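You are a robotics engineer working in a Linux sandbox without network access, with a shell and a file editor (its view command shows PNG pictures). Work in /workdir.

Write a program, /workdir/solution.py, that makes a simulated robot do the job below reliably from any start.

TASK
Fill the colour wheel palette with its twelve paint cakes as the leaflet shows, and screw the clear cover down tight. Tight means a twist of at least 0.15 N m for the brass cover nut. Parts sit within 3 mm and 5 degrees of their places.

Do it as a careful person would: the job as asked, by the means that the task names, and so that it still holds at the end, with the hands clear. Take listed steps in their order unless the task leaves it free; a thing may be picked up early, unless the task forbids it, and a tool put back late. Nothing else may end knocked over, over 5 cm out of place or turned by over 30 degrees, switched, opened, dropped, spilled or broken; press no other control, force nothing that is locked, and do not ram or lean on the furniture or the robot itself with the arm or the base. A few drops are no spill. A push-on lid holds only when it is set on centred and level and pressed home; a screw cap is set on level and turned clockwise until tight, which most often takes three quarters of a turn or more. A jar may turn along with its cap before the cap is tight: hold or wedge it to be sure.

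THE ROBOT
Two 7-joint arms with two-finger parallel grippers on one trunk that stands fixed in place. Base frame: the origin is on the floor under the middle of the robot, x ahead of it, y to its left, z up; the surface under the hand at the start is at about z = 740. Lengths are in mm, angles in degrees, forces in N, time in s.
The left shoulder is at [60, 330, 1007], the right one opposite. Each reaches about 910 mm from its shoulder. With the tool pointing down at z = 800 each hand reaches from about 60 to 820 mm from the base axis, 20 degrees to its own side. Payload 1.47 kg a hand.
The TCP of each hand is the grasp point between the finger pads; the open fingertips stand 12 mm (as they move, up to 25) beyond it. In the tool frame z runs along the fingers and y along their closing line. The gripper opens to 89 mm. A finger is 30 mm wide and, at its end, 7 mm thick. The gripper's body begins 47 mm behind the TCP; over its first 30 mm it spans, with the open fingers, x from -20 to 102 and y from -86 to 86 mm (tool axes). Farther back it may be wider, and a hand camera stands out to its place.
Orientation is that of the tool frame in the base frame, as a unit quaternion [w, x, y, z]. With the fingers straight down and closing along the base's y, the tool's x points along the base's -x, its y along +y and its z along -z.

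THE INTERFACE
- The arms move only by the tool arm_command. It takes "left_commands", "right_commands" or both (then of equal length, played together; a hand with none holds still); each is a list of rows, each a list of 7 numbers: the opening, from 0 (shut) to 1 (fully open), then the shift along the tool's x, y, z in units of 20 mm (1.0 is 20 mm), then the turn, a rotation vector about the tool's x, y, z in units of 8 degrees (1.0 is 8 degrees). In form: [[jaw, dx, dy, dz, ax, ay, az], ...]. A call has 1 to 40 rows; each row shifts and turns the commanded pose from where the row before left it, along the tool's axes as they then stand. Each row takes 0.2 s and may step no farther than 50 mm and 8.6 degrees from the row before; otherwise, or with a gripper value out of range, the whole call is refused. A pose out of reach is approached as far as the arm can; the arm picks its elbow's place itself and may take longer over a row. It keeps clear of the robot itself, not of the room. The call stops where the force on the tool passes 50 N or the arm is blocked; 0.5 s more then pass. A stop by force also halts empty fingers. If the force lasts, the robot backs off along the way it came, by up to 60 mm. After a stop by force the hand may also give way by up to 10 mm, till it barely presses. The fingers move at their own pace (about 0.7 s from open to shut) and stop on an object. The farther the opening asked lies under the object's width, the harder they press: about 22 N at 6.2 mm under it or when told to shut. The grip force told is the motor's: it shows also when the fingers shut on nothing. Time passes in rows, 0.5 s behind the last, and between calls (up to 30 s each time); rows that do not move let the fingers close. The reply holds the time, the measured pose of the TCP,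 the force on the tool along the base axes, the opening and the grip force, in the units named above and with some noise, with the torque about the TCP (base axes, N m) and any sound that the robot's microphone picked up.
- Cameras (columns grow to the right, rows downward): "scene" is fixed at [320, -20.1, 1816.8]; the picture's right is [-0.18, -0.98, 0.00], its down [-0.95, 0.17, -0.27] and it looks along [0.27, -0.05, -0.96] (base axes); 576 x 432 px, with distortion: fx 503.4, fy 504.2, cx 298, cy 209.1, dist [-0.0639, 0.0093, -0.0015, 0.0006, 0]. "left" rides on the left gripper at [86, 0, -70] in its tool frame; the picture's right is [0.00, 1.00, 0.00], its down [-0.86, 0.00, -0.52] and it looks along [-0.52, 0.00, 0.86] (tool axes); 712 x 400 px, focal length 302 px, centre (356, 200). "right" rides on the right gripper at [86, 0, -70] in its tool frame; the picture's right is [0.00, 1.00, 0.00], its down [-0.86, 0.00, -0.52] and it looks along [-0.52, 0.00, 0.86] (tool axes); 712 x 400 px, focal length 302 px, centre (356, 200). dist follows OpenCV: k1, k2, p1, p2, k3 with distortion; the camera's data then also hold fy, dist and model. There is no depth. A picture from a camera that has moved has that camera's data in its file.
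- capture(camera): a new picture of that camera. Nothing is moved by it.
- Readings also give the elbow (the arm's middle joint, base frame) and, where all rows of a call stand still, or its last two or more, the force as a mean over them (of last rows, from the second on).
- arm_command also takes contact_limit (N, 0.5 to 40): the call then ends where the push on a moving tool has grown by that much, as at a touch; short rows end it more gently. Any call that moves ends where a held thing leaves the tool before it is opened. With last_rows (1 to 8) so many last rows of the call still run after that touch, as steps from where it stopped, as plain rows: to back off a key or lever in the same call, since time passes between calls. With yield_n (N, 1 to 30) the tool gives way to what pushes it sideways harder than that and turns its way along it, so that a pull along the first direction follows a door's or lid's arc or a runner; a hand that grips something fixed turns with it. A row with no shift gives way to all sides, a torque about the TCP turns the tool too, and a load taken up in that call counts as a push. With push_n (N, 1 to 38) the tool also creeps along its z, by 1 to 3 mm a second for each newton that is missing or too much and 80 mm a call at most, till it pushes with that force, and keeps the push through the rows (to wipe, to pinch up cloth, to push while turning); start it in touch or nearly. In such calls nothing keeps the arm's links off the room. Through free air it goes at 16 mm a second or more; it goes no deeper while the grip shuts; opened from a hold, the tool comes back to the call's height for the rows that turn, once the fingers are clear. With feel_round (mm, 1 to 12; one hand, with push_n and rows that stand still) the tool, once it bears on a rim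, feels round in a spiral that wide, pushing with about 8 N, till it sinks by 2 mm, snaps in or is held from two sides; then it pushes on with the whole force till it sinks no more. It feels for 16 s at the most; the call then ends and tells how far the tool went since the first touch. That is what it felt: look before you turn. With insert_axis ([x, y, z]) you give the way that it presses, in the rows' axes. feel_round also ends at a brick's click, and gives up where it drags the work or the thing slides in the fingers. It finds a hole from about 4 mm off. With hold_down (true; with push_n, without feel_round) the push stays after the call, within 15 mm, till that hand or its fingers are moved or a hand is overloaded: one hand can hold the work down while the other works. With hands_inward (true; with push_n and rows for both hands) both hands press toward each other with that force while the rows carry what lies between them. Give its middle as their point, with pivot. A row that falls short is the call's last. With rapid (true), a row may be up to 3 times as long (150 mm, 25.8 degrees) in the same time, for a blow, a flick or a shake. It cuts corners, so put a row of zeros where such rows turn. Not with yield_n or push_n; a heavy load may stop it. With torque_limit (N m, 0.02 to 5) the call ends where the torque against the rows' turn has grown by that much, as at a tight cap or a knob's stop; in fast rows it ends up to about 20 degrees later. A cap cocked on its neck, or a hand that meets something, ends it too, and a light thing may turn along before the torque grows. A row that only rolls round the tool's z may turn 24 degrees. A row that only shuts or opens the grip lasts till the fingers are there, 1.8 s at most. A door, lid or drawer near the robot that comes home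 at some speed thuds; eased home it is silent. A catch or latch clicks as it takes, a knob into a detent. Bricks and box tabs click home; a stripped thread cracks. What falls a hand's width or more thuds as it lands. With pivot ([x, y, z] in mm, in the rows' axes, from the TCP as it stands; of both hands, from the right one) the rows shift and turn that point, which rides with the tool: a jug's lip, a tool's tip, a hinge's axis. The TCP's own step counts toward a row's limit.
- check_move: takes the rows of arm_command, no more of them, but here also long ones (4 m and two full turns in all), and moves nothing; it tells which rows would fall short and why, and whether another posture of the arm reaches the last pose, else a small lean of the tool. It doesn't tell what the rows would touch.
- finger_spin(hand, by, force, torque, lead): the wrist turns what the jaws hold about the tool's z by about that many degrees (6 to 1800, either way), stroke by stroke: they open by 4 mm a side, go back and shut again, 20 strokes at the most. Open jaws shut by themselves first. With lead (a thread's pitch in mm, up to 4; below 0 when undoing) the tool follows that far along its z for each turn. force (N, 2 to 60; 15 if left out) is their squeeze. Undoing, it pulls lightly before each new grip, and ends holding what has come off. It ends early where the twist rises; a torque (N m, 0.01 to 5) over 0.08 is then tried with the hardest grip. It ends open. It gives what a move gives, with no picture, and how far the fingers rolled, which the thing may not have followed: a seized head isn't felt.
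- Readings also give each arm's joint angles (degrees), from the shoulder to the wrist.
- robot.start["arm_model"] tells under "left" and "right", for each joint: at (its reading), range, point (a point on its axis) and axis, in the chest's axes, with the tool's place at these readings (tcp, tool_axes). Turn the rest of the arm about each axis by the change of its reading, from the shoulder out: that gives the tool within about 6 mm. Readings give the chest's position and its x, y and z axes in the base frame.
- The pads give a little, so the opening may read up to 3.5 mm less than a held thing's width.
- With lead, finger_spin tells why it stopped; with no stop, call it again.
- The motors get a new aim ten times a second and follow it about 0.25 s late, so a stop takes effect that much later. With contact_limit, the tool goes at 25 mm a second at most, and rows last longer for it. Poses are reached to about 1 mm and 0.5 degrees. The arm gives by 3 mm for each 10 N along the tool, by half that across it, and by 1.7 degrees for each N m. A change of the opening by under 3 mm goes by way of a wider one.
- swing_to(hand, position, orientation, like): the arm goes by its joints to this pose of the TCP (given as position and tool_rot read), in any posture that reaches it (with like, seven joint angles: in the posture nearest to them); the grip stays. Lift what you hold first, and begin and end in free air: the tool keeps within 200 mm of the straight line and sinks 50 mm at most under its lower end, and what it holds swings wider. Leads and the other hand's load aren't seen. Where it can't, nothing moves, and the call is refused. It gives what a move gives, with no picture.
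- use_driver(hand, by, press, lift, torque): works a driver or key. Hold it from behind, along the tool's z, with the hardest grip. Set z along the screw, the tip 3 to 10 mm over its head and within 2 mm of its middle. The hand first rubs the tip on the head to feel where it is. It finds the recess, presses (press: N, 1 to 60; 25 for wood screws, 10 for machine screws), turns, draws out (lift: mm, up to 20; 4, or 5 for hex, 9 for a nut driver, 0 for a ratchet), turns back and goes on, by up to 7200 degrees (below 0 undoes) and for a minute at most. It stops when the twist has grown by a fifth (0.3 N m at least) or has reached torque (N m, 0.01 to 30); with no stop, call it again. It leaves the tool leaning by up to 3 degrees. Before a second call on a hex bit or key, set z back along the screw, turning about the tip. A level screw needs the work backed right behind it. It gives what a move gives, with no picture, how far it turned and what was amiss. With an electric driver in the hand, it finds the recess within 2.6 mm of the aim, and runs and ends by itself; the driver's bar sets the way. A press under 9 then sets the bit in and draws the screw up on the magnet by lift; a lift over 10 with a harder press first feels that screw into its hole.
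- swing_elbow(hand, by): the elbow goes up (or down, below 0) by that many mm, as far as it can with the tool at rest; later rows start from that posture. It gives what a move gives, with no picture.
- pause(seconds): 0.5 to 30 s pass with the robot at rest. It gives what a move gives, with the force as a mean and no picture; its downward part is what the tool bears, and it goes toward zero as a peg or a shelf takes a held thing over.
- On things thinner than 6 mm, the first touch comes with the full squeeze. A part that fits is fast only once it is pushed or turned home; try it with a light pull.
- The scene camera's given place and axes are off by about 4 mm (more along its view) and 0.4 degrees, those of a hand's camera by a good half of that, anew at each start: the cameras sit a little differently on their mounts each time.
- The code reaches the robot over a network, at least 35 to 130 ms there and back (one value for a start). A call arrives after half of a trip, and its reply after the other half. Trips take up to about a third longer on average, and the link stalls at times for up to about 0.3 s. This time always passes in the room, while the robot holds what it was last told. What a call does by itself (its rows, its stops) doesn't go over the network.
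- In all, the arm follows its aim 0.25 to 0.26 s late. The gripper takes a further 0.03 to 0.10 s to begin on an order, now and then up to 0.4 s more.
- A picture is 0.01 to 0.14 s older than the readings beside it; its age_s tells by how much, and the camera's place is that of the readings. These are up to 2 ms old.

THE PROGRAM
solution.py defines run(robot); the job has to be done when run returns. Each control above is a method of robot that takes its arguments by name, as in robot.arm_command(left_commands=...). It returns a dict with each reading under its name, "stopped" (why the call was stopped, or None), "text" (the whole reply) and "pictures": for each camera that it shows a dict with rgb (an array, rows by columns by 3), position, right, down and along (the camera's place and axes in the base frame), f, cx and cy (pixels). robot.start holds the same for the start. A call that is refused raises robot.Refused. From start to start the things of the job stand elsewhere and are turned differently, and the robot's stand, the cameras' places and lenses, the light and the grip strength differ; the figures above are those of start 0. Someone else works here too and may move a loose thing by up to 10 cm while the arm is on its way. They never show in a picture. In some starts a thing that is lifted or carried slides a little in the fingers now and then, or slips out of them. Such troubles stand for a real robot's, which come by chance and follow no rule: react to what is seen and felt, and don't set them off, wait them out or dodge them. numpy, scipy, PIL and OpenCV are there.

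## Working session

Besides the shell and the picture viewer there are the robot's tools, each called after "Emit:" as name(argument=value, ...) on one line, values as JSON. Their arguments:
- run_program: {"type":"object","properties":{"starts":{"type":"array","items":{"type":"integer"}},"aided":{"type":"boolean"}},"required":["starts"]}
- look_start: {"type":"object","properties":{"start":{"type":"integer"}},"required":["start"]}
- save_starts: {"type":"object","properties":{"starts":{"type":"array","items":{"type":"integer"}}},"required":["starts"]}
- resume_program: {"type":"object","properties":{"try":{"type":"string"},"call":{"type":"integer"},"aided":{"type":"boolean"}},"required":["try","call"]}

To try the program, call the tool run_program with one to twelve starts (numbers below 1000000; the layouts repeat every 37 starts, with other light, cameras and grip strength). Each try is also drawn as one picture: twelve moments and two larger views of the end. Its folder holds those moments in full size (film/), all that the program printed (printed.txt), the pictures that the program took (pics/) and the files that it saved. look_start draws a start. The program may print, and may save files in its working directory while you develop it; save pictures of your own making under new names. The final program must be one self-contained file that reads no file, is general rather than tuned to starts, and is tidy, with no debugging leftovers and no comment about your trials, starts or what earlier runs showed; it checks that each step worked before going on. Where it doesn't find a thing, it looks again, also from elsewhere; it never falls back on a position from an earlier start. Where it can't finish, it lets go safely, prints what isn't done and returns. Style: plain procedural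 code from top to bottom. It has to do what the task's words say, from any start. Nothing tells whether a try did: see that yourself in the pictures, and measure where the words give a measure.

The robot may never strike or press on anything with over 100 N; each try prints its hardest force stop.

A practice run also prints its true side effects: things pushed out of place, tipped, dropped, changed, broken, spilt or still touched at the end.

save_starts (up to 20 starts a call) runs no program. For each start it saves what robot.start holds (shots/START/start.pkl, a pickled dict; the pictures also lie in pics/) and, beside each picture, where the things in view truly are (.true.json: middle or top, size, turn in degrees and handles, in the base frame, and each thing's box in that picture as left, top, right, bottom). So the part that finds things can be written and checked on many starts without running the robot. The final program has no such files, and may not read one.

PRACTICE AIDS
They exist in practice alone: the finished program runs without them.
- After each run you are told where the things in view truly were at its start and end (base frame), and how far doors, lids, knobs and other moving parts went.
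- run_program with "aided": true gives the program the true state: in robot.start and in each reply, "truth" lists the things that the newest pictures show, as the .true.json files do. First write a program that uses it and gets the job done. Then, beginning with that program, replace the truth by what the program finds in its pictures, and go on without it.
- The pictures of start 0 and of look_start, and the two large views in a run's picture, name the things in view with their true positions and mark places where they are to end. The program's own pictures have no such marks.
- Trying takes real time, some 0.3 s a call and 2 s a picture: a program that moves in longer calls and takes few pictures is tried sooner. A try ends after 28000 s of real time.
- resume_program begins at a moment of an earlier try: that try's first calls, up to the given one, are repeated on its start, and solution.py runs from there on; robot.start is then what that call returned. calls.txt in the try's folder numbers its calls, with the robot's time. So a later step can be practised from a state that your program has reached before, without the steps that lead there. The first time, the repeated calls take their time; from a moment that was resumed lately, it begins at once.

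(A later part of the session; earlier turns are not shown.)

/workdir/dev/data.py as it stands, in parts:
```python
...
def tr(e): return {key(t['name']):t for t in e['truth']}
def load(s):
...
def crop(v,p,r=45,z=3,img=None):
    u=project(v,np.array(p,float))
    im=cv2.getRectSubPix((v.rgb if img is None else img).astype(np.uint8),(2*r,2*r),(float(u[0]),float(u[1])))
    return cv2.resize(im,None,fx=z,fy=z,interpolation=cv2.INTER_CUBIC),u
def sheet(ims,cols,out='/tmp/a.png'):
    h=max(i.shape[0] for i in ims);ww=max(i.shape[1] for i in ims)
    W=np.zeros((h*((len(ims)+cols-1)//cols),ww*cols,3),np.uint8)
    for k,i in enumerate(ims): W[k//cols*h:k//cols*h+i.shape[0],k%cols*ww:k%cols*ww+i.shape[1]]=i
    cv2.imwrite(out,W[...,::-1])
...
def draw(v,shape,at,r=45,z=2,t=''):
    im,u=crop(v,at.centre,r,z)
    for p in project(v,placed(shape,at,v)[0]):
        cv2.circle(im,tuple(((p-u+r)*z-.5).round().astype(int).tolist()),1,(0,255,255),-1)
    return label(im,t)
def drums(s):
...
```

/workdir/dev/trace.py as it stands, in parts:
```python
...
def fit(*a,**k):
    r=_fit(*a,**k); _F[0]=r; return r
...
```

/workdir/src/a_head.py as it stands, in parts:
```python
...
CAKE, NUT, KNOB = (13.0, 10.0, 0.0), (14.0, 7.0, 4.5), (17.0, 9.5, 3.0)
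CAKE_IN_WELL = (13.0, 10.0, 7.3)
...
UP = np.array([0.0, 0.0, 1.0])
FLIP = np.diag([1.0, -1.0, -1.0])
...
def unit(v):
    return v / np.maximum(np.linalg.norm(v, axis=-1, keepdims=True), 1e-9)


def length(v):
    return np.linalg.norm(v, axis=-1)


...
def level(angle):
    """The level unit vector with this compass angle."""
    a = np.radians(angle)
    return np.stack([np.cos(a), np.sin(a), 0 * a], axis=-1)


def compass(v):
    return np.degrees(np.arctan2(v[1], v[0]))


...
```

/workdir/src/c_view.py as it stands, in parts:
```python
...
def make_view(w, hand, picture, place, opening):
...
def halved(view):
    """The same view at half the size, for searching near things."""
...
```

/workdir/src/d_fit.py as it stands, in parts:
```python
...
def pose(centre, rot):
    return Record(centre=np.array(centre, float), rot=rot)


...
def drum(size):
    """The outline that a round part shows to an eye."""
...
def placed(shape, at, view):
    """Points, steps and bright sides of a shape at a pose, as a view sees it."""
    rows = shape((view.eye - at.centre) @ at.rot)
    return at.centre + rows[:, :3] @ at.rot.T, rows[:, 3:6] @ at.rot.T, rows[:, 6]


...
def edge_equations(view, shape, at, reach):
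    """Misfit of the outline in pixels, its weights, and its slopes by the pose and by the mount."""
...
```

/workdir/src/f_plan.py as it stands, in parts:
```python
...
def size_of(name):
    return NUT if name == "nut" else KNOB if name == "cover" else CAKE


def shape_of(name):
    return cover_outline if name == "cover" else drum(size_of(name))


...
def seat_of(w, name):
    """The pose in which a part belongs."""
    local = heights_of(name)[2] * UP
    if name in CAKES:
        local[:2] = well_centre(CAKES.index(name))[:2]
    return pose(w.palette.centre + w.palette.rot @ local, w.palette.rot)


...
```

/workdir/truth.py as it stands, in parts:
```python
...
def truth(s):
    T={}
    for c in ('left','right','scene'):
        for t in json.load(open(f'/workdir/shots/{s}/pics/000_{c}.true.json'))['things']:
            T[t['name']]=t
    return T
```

Emit:
run_program(starts=[0], aided=true)

```text
start 0: the program ran to its end; ended at 1195 s after 673 calls; force stops 0; side effects: none; picture: runs/013_start0/film.png
truly, at the start (base frame, mm): colour wheel palette middle [522.0, -143.0, 780.0], turned -89.0 degrees; yellow paint cake middle [388.0, -12.0, 750.0], turned -146.0 degrees; orange paint cake middle [535.0, 39.0, 759.0], turned -73.0 degrees; red paint cake middle [642.0, 233.0, 750.0], turned 167.0 degrees; pink paint cake middle [360.0, 80.0, 750.0], turned -171.0 degrees; purple paint cake middle [495.0, 112.0, 759.0], turned 87.0 degrees; blue paint cake middle [712.0, 120.0, 759.0], turned 41.0 degrees; teal paint cake middle [698.0, 202.0, 753.0], turned -179.0 degrees; green paint cake middle [744.0, 7.0, 759.0], turned 6.0 degrees; brown paint cake middle [713.0, 60.0, 759.0], turned 2.0 degrees; black paint cake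 middle [741.0, -58.0, 759.0], turned -161.0 degrees; grey paint cake middle [570.0, 187.0, 754.0], turned 23.0 degrees; white paint cake middle [653.0, -218.0, 759.0], turned -73.0 degrees; clear palette cover middle [591.0, -492.0, 758.0], turned 1.0 degrees; brass cover nut middle [666.0, -136.0, 756.0], turned -44.0 degrees; paint project board middle [610.0, -165.0, 744.0], turned -90.0 degrees
truly, at the end (base frame, mm): colour wheel palette middle [521.0, -144.0, 780.0], turned -89.0 degrees; yellow paint cake middle [596.0, -142.0, 768.0], turned 174.0 degrees; orange paint cake middle [586.0, -180.0, 768.0], turned -32.0 degrees; red paint cake middle [559.0, -208.0, 768.0], turned -177.0 degrees; pink paint cake middle [522.0, -218.0, 768.0], turned 158.0 degrees; purple paint cake middle [485.0, -209.0, 768.0], turned 37.0 degrees; blue paint cake middle [456.0, -183.0, 768.0], turned -24.0 degrees; teal paint cake middle [445.0, -145.0, 768.0], turned -160.0 degrees; green paint cake middle [455.0, -108.0, 768.0], turned 72.0 degrees; brown paint cake middle [482.0, -80.0, 768.0], turned 10.0 degrees; black paint cake middle [519.0, -69.0, 768.0], turned 153.0 degrees; grey paint cake middle [556.0, -78.0, 768.0], turned -47.0 degrees; white paint cake middle [585.0, -105.0, 768.0], turned -153.0 degrees; clear palette cover middle [520.0, -144.0, 789.0], turned 44.0 degrees; brass cover nut middle [521.0, -144.0, 806.0], turned -53.0 degrees; paint project board middle [610.0, -165.0, 744.0], turned -90.0 degrees
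Done.
calls 673 pics 102 cpu 86
```

```bash
cd /workdir; ls runs/013_start0; cut -c1-170 runs/013_start0/trace.txt | awk 'NR<=90'
```

```text
calls.txt
film
film.png
pics
printed.txt
solution.py
trace.pkl
trace.txt
   0.0 c1    swing right [-14. -29.  -0. 138.  -0.  70. -14.]
   4.4 c3   swing left [ 15. -21.   2. 136.   1.  66.  23.]
  40.6 c30    swing right [ 11.   5.   8. 121.  -1.  54. 127.]
  51.2 c38    swing right [ 18.   6.   2. 120.  -0.  54. -84.]
  62.7 c44  measure_palette True [ 522.2 -142.8  757. ] t0>165 yaw 0.9 sup 0.77 true [ 522. -143.  780.] t0 
  63.8 c46    swing right [-15. -29.   0. 138.   0.  70. -15.]
  72.0 c50 set_up {'left': array([ 0.5, -3. ,  1.5, -0.3, -0. ,  0.1]), 'right': array([-0.8, -0.1,  3.4,  0.1,  0.2, -0.3])} [ 792.8 -181.2  744. ]
     cover [ 593.7 -491.9  758.3] t1>80 true [ 591. -492.  758.] t0
     yellow [387.1 -12.5 750. ] t0>0 s0.61 true [388. -12. 750.] t0
     orange [535.8  39.  759. ] t0>0 s0.65 true [535.  39. 759.] t0
     red [641.2 233.5 750. ] t0>0 s0.68 true [642. 233. 750.] t0
     pink [359.6  81.2 750. ] t0>0 s0.68 true [360.  80. 750.] t0
     purple [494.9 112.8 759. ] t0>0 s0.71 true [495. 112. 759.] t0
     blue [712.8 119.6 759. ] t0>0 s0.70 true [712. 120. 759.] t0
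     teal [698.  202.9 753. ] t90>90 s0.60 true [698. 202. 753.] t90
     green [744.6   8.1 759. ] t0>0 s0.75 true [744.   7. 759.] t0
     brown [713.5  60.8 759. ] t0>0 s0.70 true [713.  60. 759.] t0
     black [740.3 -57.4 759. ] t0>0 s0.64 true [741. -58. 759.] t0
     grey [569.9 185.7 754.7] t26>90 s0.61 true [570. 187. 754.] t28
     white [ 654.2 -218.6  759. ] t0>0 s0.61 true [ 653. -218.  759.] t0
     nut [ 667.4 -136.8  756. ] t0>0 s0.69 true [ 666. -136.  756.] t0 [20s]
  72.0 c50 plan_slide None 
  72.0 c50 bring_home ===== yellow
  72.0 c50   plan_grasp right [387. -13. 775.] h40 t0 cost0 True 
  93.6 c54   inspect #13 True [387.6 -12.  749.9] t0>-98 s0.64 true [388. -12. 750.] t0 
 100.3 c59  take right gap 25.8 held [-0.3  0.  24.2] lean -0 
 105.7 c62   in_hand #14 -> [-4.6  0.  28.6] lean 0.5 sup 0.64 true [-0.5 -0.7 24.4] t0 
 105.7 c62   palette_stands #14 True [ 522.  -143.5  757. ] yaw 0.9 sup 0.70 
 112.6 c70   ! arm_command {'push_n': 5, 'feel_round': 3} [ 596.9 -141.6  792.4] 25.8  stopped in row 3 (right hand): it sank and bears again, or is held from two sides; 
 117.6 c70  put_in True [-4.3  0.7 -4.1] 
 122.0 c75  palette_stands #15 True [ 522.1 -143.2  757. ] yaw 1.0 sup 0.73 
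 122.0 c75  sits True off [-0.1  0.4 -0.8] tilt 0.6 sup 0.81 true [ 597. -142.  768.] t0 
 122.0 c75 bring_home ===== orange
 122.0 c75   plan_grasp right [536.  39. 784.] h40 t0 cost0 True 
 126.5 c78   inspect #16 True [534.9  39.3 758.9] t0>-110 s0.67 true [535.  39. 759.] t0 
 132.9 c82  take right gap 26.1 held [-0.6  0.  25.6] lean 0 
 138.2 c85   in_hand #17 -> [-4.5  0.  29.7] lean 0.8 sup 0.78 true [-0.3 -0.2 25.4] t0 
 138.2 c85   palette_stands #17 True [ 521.5 -143.1  757. ] yaw 1.0 sup 0.60 
 148.6 c97   ! arm_command {'push_n': 5, 'feel_round': 3} [ 586.8 -179.3  793.7] 26.1  stopped in row 3 (right hand): it sank and bears again, or is held from two sides; 
 154.6 c97  put_in True [-0.9 -4.1 -3.9] 
 159.0 c102  palette_stands #18 True [ 521.6 -143.2  757. ] yaw 1.0 sup 0.66 
 159.0 c102  sits True off [-0.2  0.7  0.1] tilt 1.1 sup 0.71 true [ 587. -179.  768.] t0 
 159.0 c102 bring_home ===== red
 159.0 c102   plan_grasp left [641. 233. 775.] h-10 t0 cost26 False 
 160.9 c104     swing right [-14. -29.  -0. 139.   0.  70. -15.]
 168.1 c108   inspect #19 True [642.7 233.  749.9] t0>-83 s0.72 true [642. 233. 750.] t0 
 173.9 c112  take left gap 26.0 held [ 0.6 -0.  25. ] lean -0 
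 174.9 c114   in_hand #20 -> [-3.7  0.  29.3] lean 0.5 sup 0.81 true [ 0.  -0.3 25.4] t0 
 174.9 c114   plan_set_down left [573.   9. 788.] h-15 t1 cost8  
 186.2 c121   inspect #21 True [575.7  13.5 758.9] t0>-166 s0.71 true [575.  14. 759.] t0 
 186.2 c121  set_down True 
 186.2 c121   plan_grasp right [576.  14. 784.] h30 t0 cost0 True 
 194.6 c125   inspect #22 True [574.9  13.8 758.9] t0>-138 s0.68 true [575.  14. 759.] t0 
 201.5 c130  take right gap 25.6 held [ 0.1  0.  25.1] lean 0 
 206.2 c133   in_hand #23 -> [-3.4 -0.  28.4] lean 1.4 sup 0.92 true [ 0.7  0.1 25.4] t0 
 206.2 c133   palette_stands #23 True [ 521.  -142.7  757. ] yaw 1.0 sup 0.65 
 214.8 c143   ! arm_command {'push_n': 5, 'feel_round': 3} [ 559.4 -207.   793.1] 25.6  stopped in row 3 (right hand): it sank and bears again, or is held from two sides;
 219.1 c143  put_in True [-1.7 -2.4 -3.1] 
 223.5 c148  palette_stands #24 True [ 521.2 -142.7  757. ] yaw 1.1 sup 0.71 
 223.5 c148  sits True off [ 0.4  0.  -0.6] tilt 0.2 sup 0.64 true [ 560. -207.  768.] t0 
 223.5 c148 bring_home ===== pink
 223.5 c148   plan_grasp left [360.  81. 775.] h-40 t0 cost27 False 
 230.5 c152   inspect #25 True [360.7  79.6 749.9] t0>-98 s0.69 true [360.  80. 750.] t0 
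 238.2 c158  take left gap 26.1 held [ 0.2  0.  24.5] lean -0 
 239.3 c160   in_hand #26 -> [-3.6  0.  28. ] lean 0.5 sup 0.96 true [-0.5  0.5 24.4] t0 
 239.3 c160   plan_set_down left [407. -22. 778.] h-45 t1 cost6  
 250.0 c167   inspect #27 True [405.3 -22.7 749.9] t0>-61 s0.68 true [405. -22. 750.] t0 
 250.0 c167  set_down True 
 250.0 c167   plan_grasp right [405. -23. 775.] h40 t0 cost0 True 
 257.9 c171   inspect #28 True [404.4 -22.2 749.9] t0>101 s0.65 true [405. -22. 750.] t0 
 263.7 c175  take right gap 25.9 held [ 0.6  0.  24.2] lean -0 
 268.8 c178   in_hand #29 -> [-2.8 -0.  27.5] lean 0.8 sup 0.92 true [ 1.1 -0.2 23.7] t0 
 268.8 c178   palette_stands #29 True [ 520.9 -142.3  757. ] yaw 1.0 sup 0.63 
 273.4 c183   ! arm_command {'push_n': 5, 'feel_round': 3} [ 522.2 -217.9  791.7] 25.4  stopped in row 3 (right hand): it sank and bears again, or is held from two sides;
 278.2 c183  put_in True [-2.5 -1.5 -3.5] 
 282.6 c188  palette_stands #30 True [ 521.3 -142.2  757. ] yaw 1.0 sup 0.69 
 282.6 c188  sits True off [ 0.1 -0.4 -1. ] tilt 0.6 sup 0.83 true [ 523. -218.  768.] t0 
 282.6 c188 bring_home ===== purple
 282.6 c188   plan_grasp left [495. 113. 784.] h-30 t0 cost26 False 
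 284.2 c190     swing right [-14. -29.  -0. 139.   0.  70. -15.]
 290.3 c194   inspect #31 True [495.6 111.9 758.9] t0>-118 s0.72 true [495. 112. 759.] t0 
 295.8 c198  take left gap 25.4 held [ 0.4 -0.  24.2] lean -0 
 296.9 c200   in_hand #32 -> [-3.1  0.  27.6] lean 1.0 sup 1.00 true [ 0.3  0.2 24.2] t0 
 296.9 c200   plan_set_down left [512.   9. 787.] h-30 t1 cost6  
 306.6 c207   inspect #33 True [510.4   6.  758.9] t0>-101 s0.72 true [510.   7. 759.] t0 
 306.6 c207  set_down True 
 306.6 c207   plan_grasp right [510.   6. 784.] h40 t0 cost0 True 
 315.2 c211   inspect #34 True [509.4   6.8 758.9] t0>-114 s0.70 true [510.   7. 759.] t0 
 321.8 c215  take right gap 25.4 held [-0.8  0.  24.2] lean 0 
 326.7 c218   in_hand #35 -> [-5.2 -0.  28.6] lean 0.8 sup 0.68 true [-0.8  0.2 23.8] t1 
```

View /workdir/runs/013_start0/film.png

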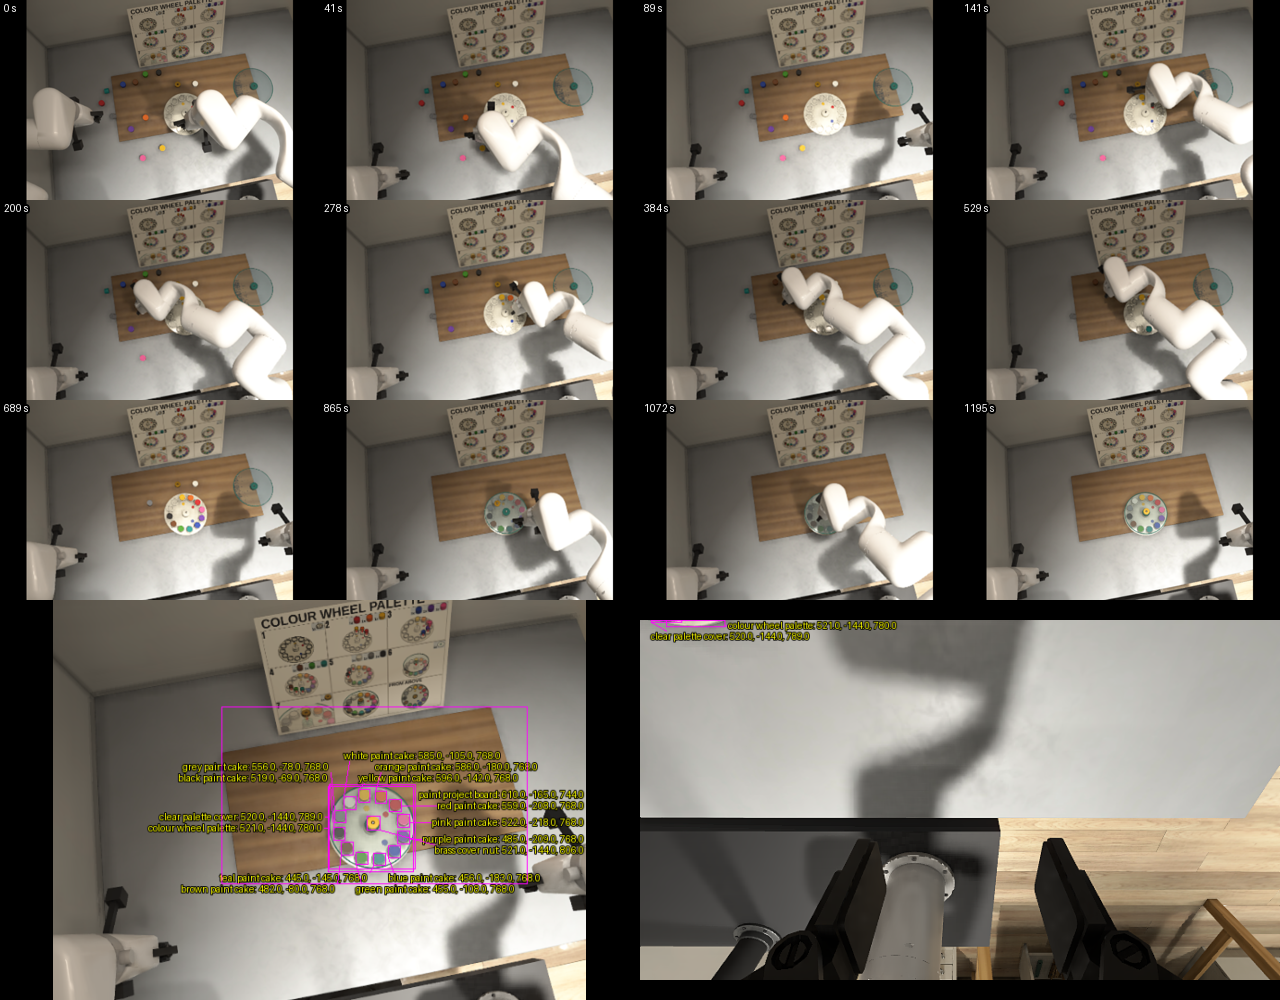

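```bash
cd /workdir && cut -c1-150 runs/013_start0/trace.txt | awk 'NR>90' | grep -v "palette_stands.*True\|swing\|plan_grasp right.*t0 cost0" | sed 's/stopped in row 3 (right hand)//; s/  */ /g' | awk '/= teal/,/= green/; /= grey/,/= white/; /= cover/,0'
```

```text
 407.6 c277 bring_home ===== teal
 407.6 c277 plan_grasp left [698. 209. 771.] h90 t8 cost37 False 
 418.6 c285 inspect #43 True [697.6 202.9 752.9] t90>91 s0.73 true [698. 202. 753.] t90 
 426.0 c291 take left gap 25.6 held [-3.8 0. 19.2] lean 82 
 427.1 c293 in_hand #44 -> [-6.2 0.1 21.9] lean 81.4 sup 0.88 true [-4.4 0.3 19.5] t90 
 427.1 c293 plan_set_down left [562. 26. 779.] h60 t62 cost32 [7s]
 447.9 c300 inspect #45 True [566.6 34.4 758.9] t0>-136 s0.73 true [566. 34. 759.] t0 
 447.9 c300 set_down True [8s]
 462.7 c306 inspect #46 True [566.3 34.1 758.9] t0>-152 s0.67 true [566. 34. 759.] t0 
 469.7 c311 take right gap 25.9 held [-0.1 -0. 25.4] lean -0 
 474.5 c314 in_hand #47 -> [-4.4 -0. 29.9] lean -0.2 sup 0.68 true [-0.1 -0.5 25.3] t1 
 480.8 c321 ! arm_command {'push_n': 5, 'feel_round': 3} [ 446.7 -143.4 793. ] 25.9 : it sank and bears again, or is 
 486.9 c321 put_in True [ 0.2 -4.6 -4.3] 
 491.3 c326 sits True off [-0.4 0.1 -0.1] tilt 0.8 sup 0.75 true [ 447. -143. 768.] t0 
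 491.3 c326 bring_home ===== green
 649.3 c437 bring_home ===== grey
 649.3 c437 plan_grasp left [570. 186. 776.] h90 t0 cost30 False 
 660.6 c445 inspect #64 True [570.4 188. 753.9] t26>92 s0.66 true [570. 187. 754.] t27 
 666.6 c449 take left gap 26.1 held [ 0.7 -0. 21.8] lean 26 
 667.7 c451 in_hand #65 -> [-0.4 0.1 22.4] lean 28.1 sup 1.00 true [-0.4 -0.1 20.8] t27 
 667.7 c451 plan_set_down left [593. 3. 779.] h45 t28 cost14 
 682.3 c458 inspect #66 True [600.1 9.4 758.9] t0>51 s0.72 true [600. 9. 759.] t0 
 682.3 c458 set_down True 
 694.3 c464 inspect #67 True [599.7 9.6 759. ] t0>-118 s0.60 true [600. 9. 759.] t0 
 699.9 c468 take right gap 26.2 held [-1.6 0. 25.6] lean 0 
 703.3 c471 in_hand #68 -> [-6.4 -0. 30.4] lean 0.9 sup 0.67 true [-1.8 -0.2 25.5] t0 
 707.2 c474 put_in True [-1. 0. 3.2] 
 711.6 c479 sits True off [-0.2 0.2 -0.2] tilt 0.6 sup 0.62 true [557. -79. 772.] t26 
 711.6 c479 bring_home ===== white
 744.0 c505 bring_home ===== cover
 744.0 c505 plan_grasp right [ 594. -491. 781.] h-20 t1 cost1 True 
 751.1 c510 inspect #73 True [ 591.6 -491.6 759.1] t0>-143 s0.94 true [ 591. -492. 758.] t0 
 757.4 c515 take right gap 34.0 held [-0.3 -0. 22.7] lean 0 
 763.5 c518 in_hand #74 -> [-0.4 -0. 22.8] lean 0.3 sup 0.86 true [-0.9 -0.3 22.9] t0 
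 774.5 c526 put_in True [0.5 0.3 2.1] 
 778.9 c531 sits True off [0.5 0.7 1.2] tilt 0.2 sup 0.82 true [ 522. -144. 789.] t0 
 778.9 c531 bring_home ===== nut
 782.5 c534 inspect #76 True [ 666.1 -135.8 755.9] t0>-162 s0.71 true [ 666. -136. 756.] t0 
 788.3 c538 take right gap 28.2 held [-0.9 -0. 21.8] lean -0 
 791.9 c541 in_hand #77 -> [-5.2 0. 25.9] lean 1.8 sup 0.65 true [-1.2 -0.1 21.8] t1 
 800.7 c550 put_in True [0.6 0.3 7.8] 
 800.7 c551 ! finger_spin {'hand': 'right', 'by': 1800, 'torque': 0.07, 'lead': 1.0} [ 526.4 -141.8 837.4] 0.0 160.0 the grip shut on nothing
 820.1 c552 ! finger_spin {'hand': 'right', 'by': 30, 'torque': 0.22, 'lead': 1.0} [ 526.4 -141.8 837.4] 0.0 0.0 the jaws are shut, and hold nothing
 826.7 c557 sits False off [ 0.6 -0.1 -0.4] tilt 0.6 sup 0.13 true [ 569. -113. 789.] t178 
 826.7 c557 search_palette 
 860.2 c579 measure_palette True [ 521.4 -144.4 757. ] t0>64 yaw 1.6 sup 0.71 true [ 521. -145. 780.] t0 
 860.2 c579 search nut (array([ 521.5, -144.2, 805.4]), True) from #85
 870.1 c587 search -> [ 568.4 -112.8 785.5] t0>0 s0.59 true [ 569. -113. 789.] t178 [8s]
 870.1 c587 plan_grasp right [ 568. -113. 809.] h20 t0 cost16 True 
 883.4 c590 inspect #87 True [ 567.6 -113.5 783. ] t1>-89 s0.63 true [ 569. -113. 789.] t178 
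 883.4 c590 take None 
 883.4 c590 plan_grasp right [ 568. -114. 810.] h80 t1 cost31 True 
 890.2 c595 inspect #88 True [ 568.2 -114.1 783.2] t2>53 s0.67 true [ 569. -113. 789.] t178 
 897.1 c600 take right gap 28.0 held [-1.2 0. 27.4] lean 0 
 899.9 c603 in_hand #89 -> [-5.2 -0. 31. ] lean 0.6 sup 0.53 true [ 0.3 0.2 21.2] t179 
 903.7 c606 put_in True [-0.1 0.8 4.1] 
 903.7 c607 ! finger_spin {'hand': 'right', 'by': 1800, 'torque': 0.07, 'lead': 1.0} [ 521.7 -138.1 836.6] 0.0 240.0 the grip shut on nothing
 924.5 c608 ! finger_spin {'hand': 'right', 'by': 30, 'torque': 0.22, 'lead': 1.0} [ 521.7 -138.1 836.6] 0.0 0.0 the jaws are shut, and hold nothing
 931.4 c613 sits False off [ 0.4 0.4 -0.9] tilt 0.4 sup 0.14 true [524. -80. 789.] t2 
 931.4 c613 search_palette 
 963.4 c635 measure_palette True [ 521.6 -144.4 756.9] t0>98 yaw 1.6 sup 0.67 true [ 521. -145. 780.] t0 
 963.4 c635 search nut (array([ 521.6, -144.2, 805.3]), True) from #97
 974.8 c643 search -> [522.9 -78.8 789. ] t0>0 s0.59 true [524. -80. 789.] t2 [12s]
 974.8 c643 plan_grasp right [523. -79. 812.] h30 t0 cost12 True 
 993.9 c648 inspect #99 True [522.7 -79.9 786.8] t1>21 s0.69 true [524. -80. 789.] t2 
1000.3 c652 take right gap 27.9 held [ 1.1 -0. 23. ] lean -0 
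1003.1 c655 in_hand #100 -> [-0.7 -0.1 24.3] lean 1.1 sup 0.73 true [ 1.7 -0.6 20.6] t2 
1011.0 c663 put_in True [ 0.8 -0.4 9.4] 
1011.0 c664 ! finger_spin {'hand': 'right', 'by': 1800, 'torque': 0.07, 'lead': 1.0} [ 520.6 -144.5 836.6] 41.5 1060.0 
1072.3 c665 ! finger_spin {'hand': 'right', 'by': 900, 'torque': 0.07, 'lead': 1.0} [ 519.7 -144.3 834.1] 41.5 900.0 
1132.0 c666 ! finger_spin {'hand': 'right', 'by': 720, 'torque': 0.07, 'lead': 1.0} [ 520.2 -143.8 833.4] 41.5 364.0 the twist at the wrist rose to 
1175.3 c667 ! finger_spin {'hand': 'right', 'by': 30, 'torque': 0.22, 'lead': 1.0} [ 520.2 -143.8 833.6] 41.8 11.0 the twist at the wrist rose to th
1192.3 c672 sits True off [-0.8 -0.2 -1.1] tilt 0.2 sup 0.87 true [ 521. -144. 806.] t0 
```

```bash
cd /workdir && cat > dev/tr.py <<'E'
exec(open('/workdir/dev/data.py').read())
class Run:
    def __init__(s,d):
        s.dir=glob.glob(f'/workdir/runs/{d}*')[0]; D=pickle.load(open(s.dir+'/trace.pkl','rb')); s.log=D['log']; s.ev=D['events']; s.c={}
        s.mount=pickle.loads(s.ev[-1][2])['mount']
    def view(s,i):
        if i not in s.c:
            if len(s.c)>30: s.c.pop(next(iter(s.c)))
            e=s.log[i]; p=dict(e['pic']); p['rgb']=cv2.imdecode(p['rgb'],-1)
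            v=make_view(Record(mount=s.mount),e['hand'],p,e['place'],e['gap']); v.id=i; v.truth=tr(e) if e['truth'] else {}; s.c[i]=v
        return s.c[i]
    def state(s,ev,views=True):
        w=Record(**pickle.loads(ev[2]))
        for t in w.things.values(): t.views=[halved(s.view(i)) if h else s.view(i) for i,h in t.views] if views==True or w.things.get(views) is t else []
        return w
    def events(s,name): return [e for e in s.ev if e[0]==name]
E
cat > /tmp/x.py <<'E'
exec(open('/workdir/dev/tr.py').read())
R=Run('013'); ims=[]
for e in R.events('in_hand'):
    n,i=e[1]
    if i not in (14,17,20,44,65,68,77,89,100): continue
    w=R.state(e,False); v=R.view(i)
    at=pose(v.place+v.rot@w.held.centre,v.rot@w.held.rot)
    ims.append(draw(v,shape_of(n),at,55,3,f'{n} {i}'))
for i in (69,):
    v=R.view(i); e=[e for e in R.events('sits') if e[1][1]==[i]][0]; w=R.state(e,False)
    ims.append(draw(v,drum(CAKE_IN_WELL),seat_of(w,'grey'),55,3,'sits')); ims.append(crop(v,seat_of(w,'grey').centre,55,3)[0])
v=R.view(87); ims.append(crop(v,v.truth['nut']['centre'],55,3)[0])
sheet(ims,4)
E
python /tmp/x.py
```

```text
(no output)
```

View /tmp/a.png

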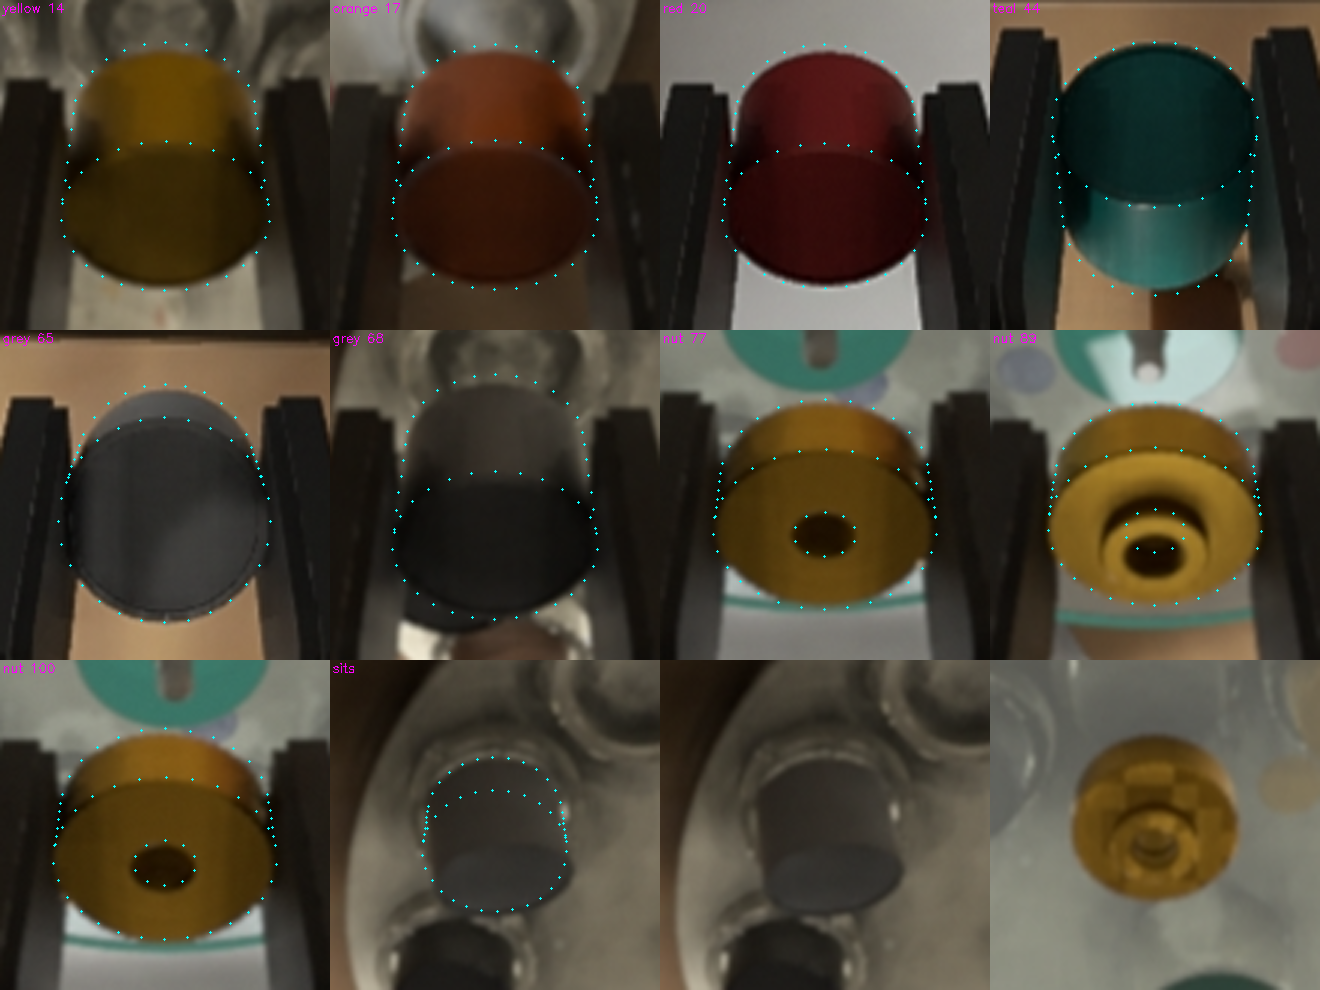

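```bash
cd /workdir && cat > /tmp/x.py <<'E'
exec(open('/workdir/dev/tr.py').read())
R=Run('013')
res={}
for e in R.events('in_hand'):
    n,i=e[1]
    if n=='cover' or i in(44,65,89): continue
    w=R.state(e,False); v=R.view(i); size=size_of(n)
    t=(np.array(v.truth[n]['centre'])-v.place)@v.rot
    c=(w.held.centre+t)/2*[1,0,1] if n!='nut' else t*[1,0,1]
    at=pose(v.place+v.rot@c,v.rot@FLIP)
    r,h,f=size; out=[]
    def arc(rad,z,angs):
        u=level(np.array(angs,float)); return np.column_stack([rad*u+z*UP,np.cross(UP,u)*3,0*u[:,0]])
    parts=[arc(r,h,np.arange(150,211,10)),arc(r,h,np.arange(-30,31,10)),arc(r,f-h,np.arange(-30,31,10)),arc(r,f-h,[-60,-55,55,60]),arc(r,h,[120,125,-120,-125])]
    for p in parts:
        m,wt,sl,seen=edge_equations(v,lambda eye:p,at,4)
        pts,steps,_=placed(lambda eye:p,at,v)
        u=unit(pts-at.centre-((pts-at.centre)@at.rot[:,2])[:,None]*at.rot[:,2])
        sgn=np.sign((sl[:,:3]*u).sum(1)); mm=m*sgn/length(sl[:,:3])
        out.append(np.median(mm[wt>.1]) if (wt>.1).sum()>1 else np.nan)
    res.setdefault('nut' if n=='nut' else 'cake',[]).append(out)
for k,r in res.items():
    r=np.array(r); print(k,len(r),np.nanmedian(r,0),np.nanstd(r,0), 'span',np.nanmedian(r[:,0]+r[:,2]),np.nanstd(r[:,0]+r[:,2]))
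    if k=='nut': print(r)
E
python /tmp/x.py
```

```text
cake 18 [-0.25 -0.01 -0.88 -0.57   nan] [0.25 0.41 0.26 0.28  nan] span -1.1384162125302622 0.13531250409654064
nut 2 [-0.11  0.49  0.18 -0.13   nan] [0.34 0.27 0.19 0.    nan] span 0.0711857470186546 0.5303260383117541
[[-0.45  0.22 -0.01 -0.13   nan]
 [ 0.23  0.76  0.37   nan   nan]]/tmp/x.py:23: RuntimeWarning: All-NaN slice encountered
  r=np.array(r); print(k,len(r),np.nanmedian(r,0),np.nanstd(r,0), 'span',np.nanmedian(r[:,0]+r[:,2]),np.nanstd(r[:,0]+r[:,2]))
numpy/lib/_nanfunctions_impl.py:2015: RuntimeWarning: Degrees of freedom <= 0 for slice.
  var = nanvar(a, axis=axis, dtype=dtype, out=out, ddof=ddof,
```

```bash
cd /workdir && cat > /tmp/x.py <<'E'
exec(open('/workdir/dev/tr.py').read())
def arcs(v,at,size):
    r,h,f=size; e=(v.eye-at.centre)@at.rot; a0=compass(e); out=[]
    def arc(rad,z,angs):
        u=level(a0+np.array(angs,float)); return np.column_stack([rad*u+z*UP,np.cross(UP,u)*3,0*u[:,0]])
    parts=[arc(r,h,np.arange(150,211,10)),arc(r,h,np.arange(-30,31,10)),arc(r,f-h,np.arange(-30,31,10)),arc(r,h,[100,110,-100,-110]),arc(3.9,h,np.arange(150,211,15)),arc(3.9,h,np.arange(-30,31,15))]
    for p in parts:
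        m,wt,sl,seen=edge_equations(v,lambda eye:p,at,3)
        pts,steps,_=placed(lambda eye:p,at,v)
        u=unit(pts-at.centre-((pts-at.centre)@at.rot[:,2])[:,None]*at.rot[:,2])
        sgn=np.sign((sl[:,:3]*u).sum(1)); mm=m*sgn/length(sl[:,:3])
        out.append(np.median(mm[wt>.1]) if (wt>.1).sum()>1 else np.nan)
    return out
rows=[];ims=[]
for s in RUNS:
    w,V,T,o=drums(s)
    for v in V:
        if v.tag=='nut' and v.truth.get('nut',{}).get('tilt')==0:
            c=np.array(v.truth['nut']['centre']); at=fit([v],drum(NUT),pose(c,np.eye(3)),[2,2,.01,.01,.01,.01],(3,2,1.5))
            rows.append(arcs(v,at,NUT)); print(s,v.hand,at.centre-c,np.array(rows[-1])); ims.append(draw(v,drum(NUT),at,36,4))
print(np.nanmedian(rows,0))
R=Run('013')
for i in (77,89,100): v=R.view(i); ims.append(crop(v,v.truth['nut']['centre'],48,3)[0])
sheet(ims[:5]+ims[-3:],4)
E
python /tmp/x.py 2>/dev/null
```

```text
1 right [-0.05 -0.37 -0.  ] [-0.39  0.06 -0.49 -0.42  0.22 -0.03]
25 right [ 0.01 -0.45 -0.  ] [-0.21  0.07 -0.13 -0.33  0.34  0.12]
11 right [-0.42  0.06 -0.  ] [-0.62 -0.05 -0.68 -0.51  0.14  0.22]
18 right [-0.49  0.46 -0.  ] [-0.28 -0.43  0.05 -0.27  0.11 -0.01]
29 right [-0.11  0.01 -0.  ] [-0.3  -0.46  0.07 -0.22  0.15  0.06]
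33 right [ 0.06 -0.04 -0.  ] [-0.27  0.09 -0.33 -0.04  0.3  -0.01]
4 right [ 0.37  0.3  -0.  ] [-0.54 -0.02 -0.37 -0.38  0.19  0.04]
8 right [-0.2   0.52 -0.  ] [-0.56 -0.29 -0.06 -0.35 -0.07  0.25]
9 right [ 0.06  0.29 -0.  ] [-0.59 -0.23 -0.05 -0.26  0.02  0.28]
[-0.39 -0.05 -0.13 -0.33  0.15  0.06]
```

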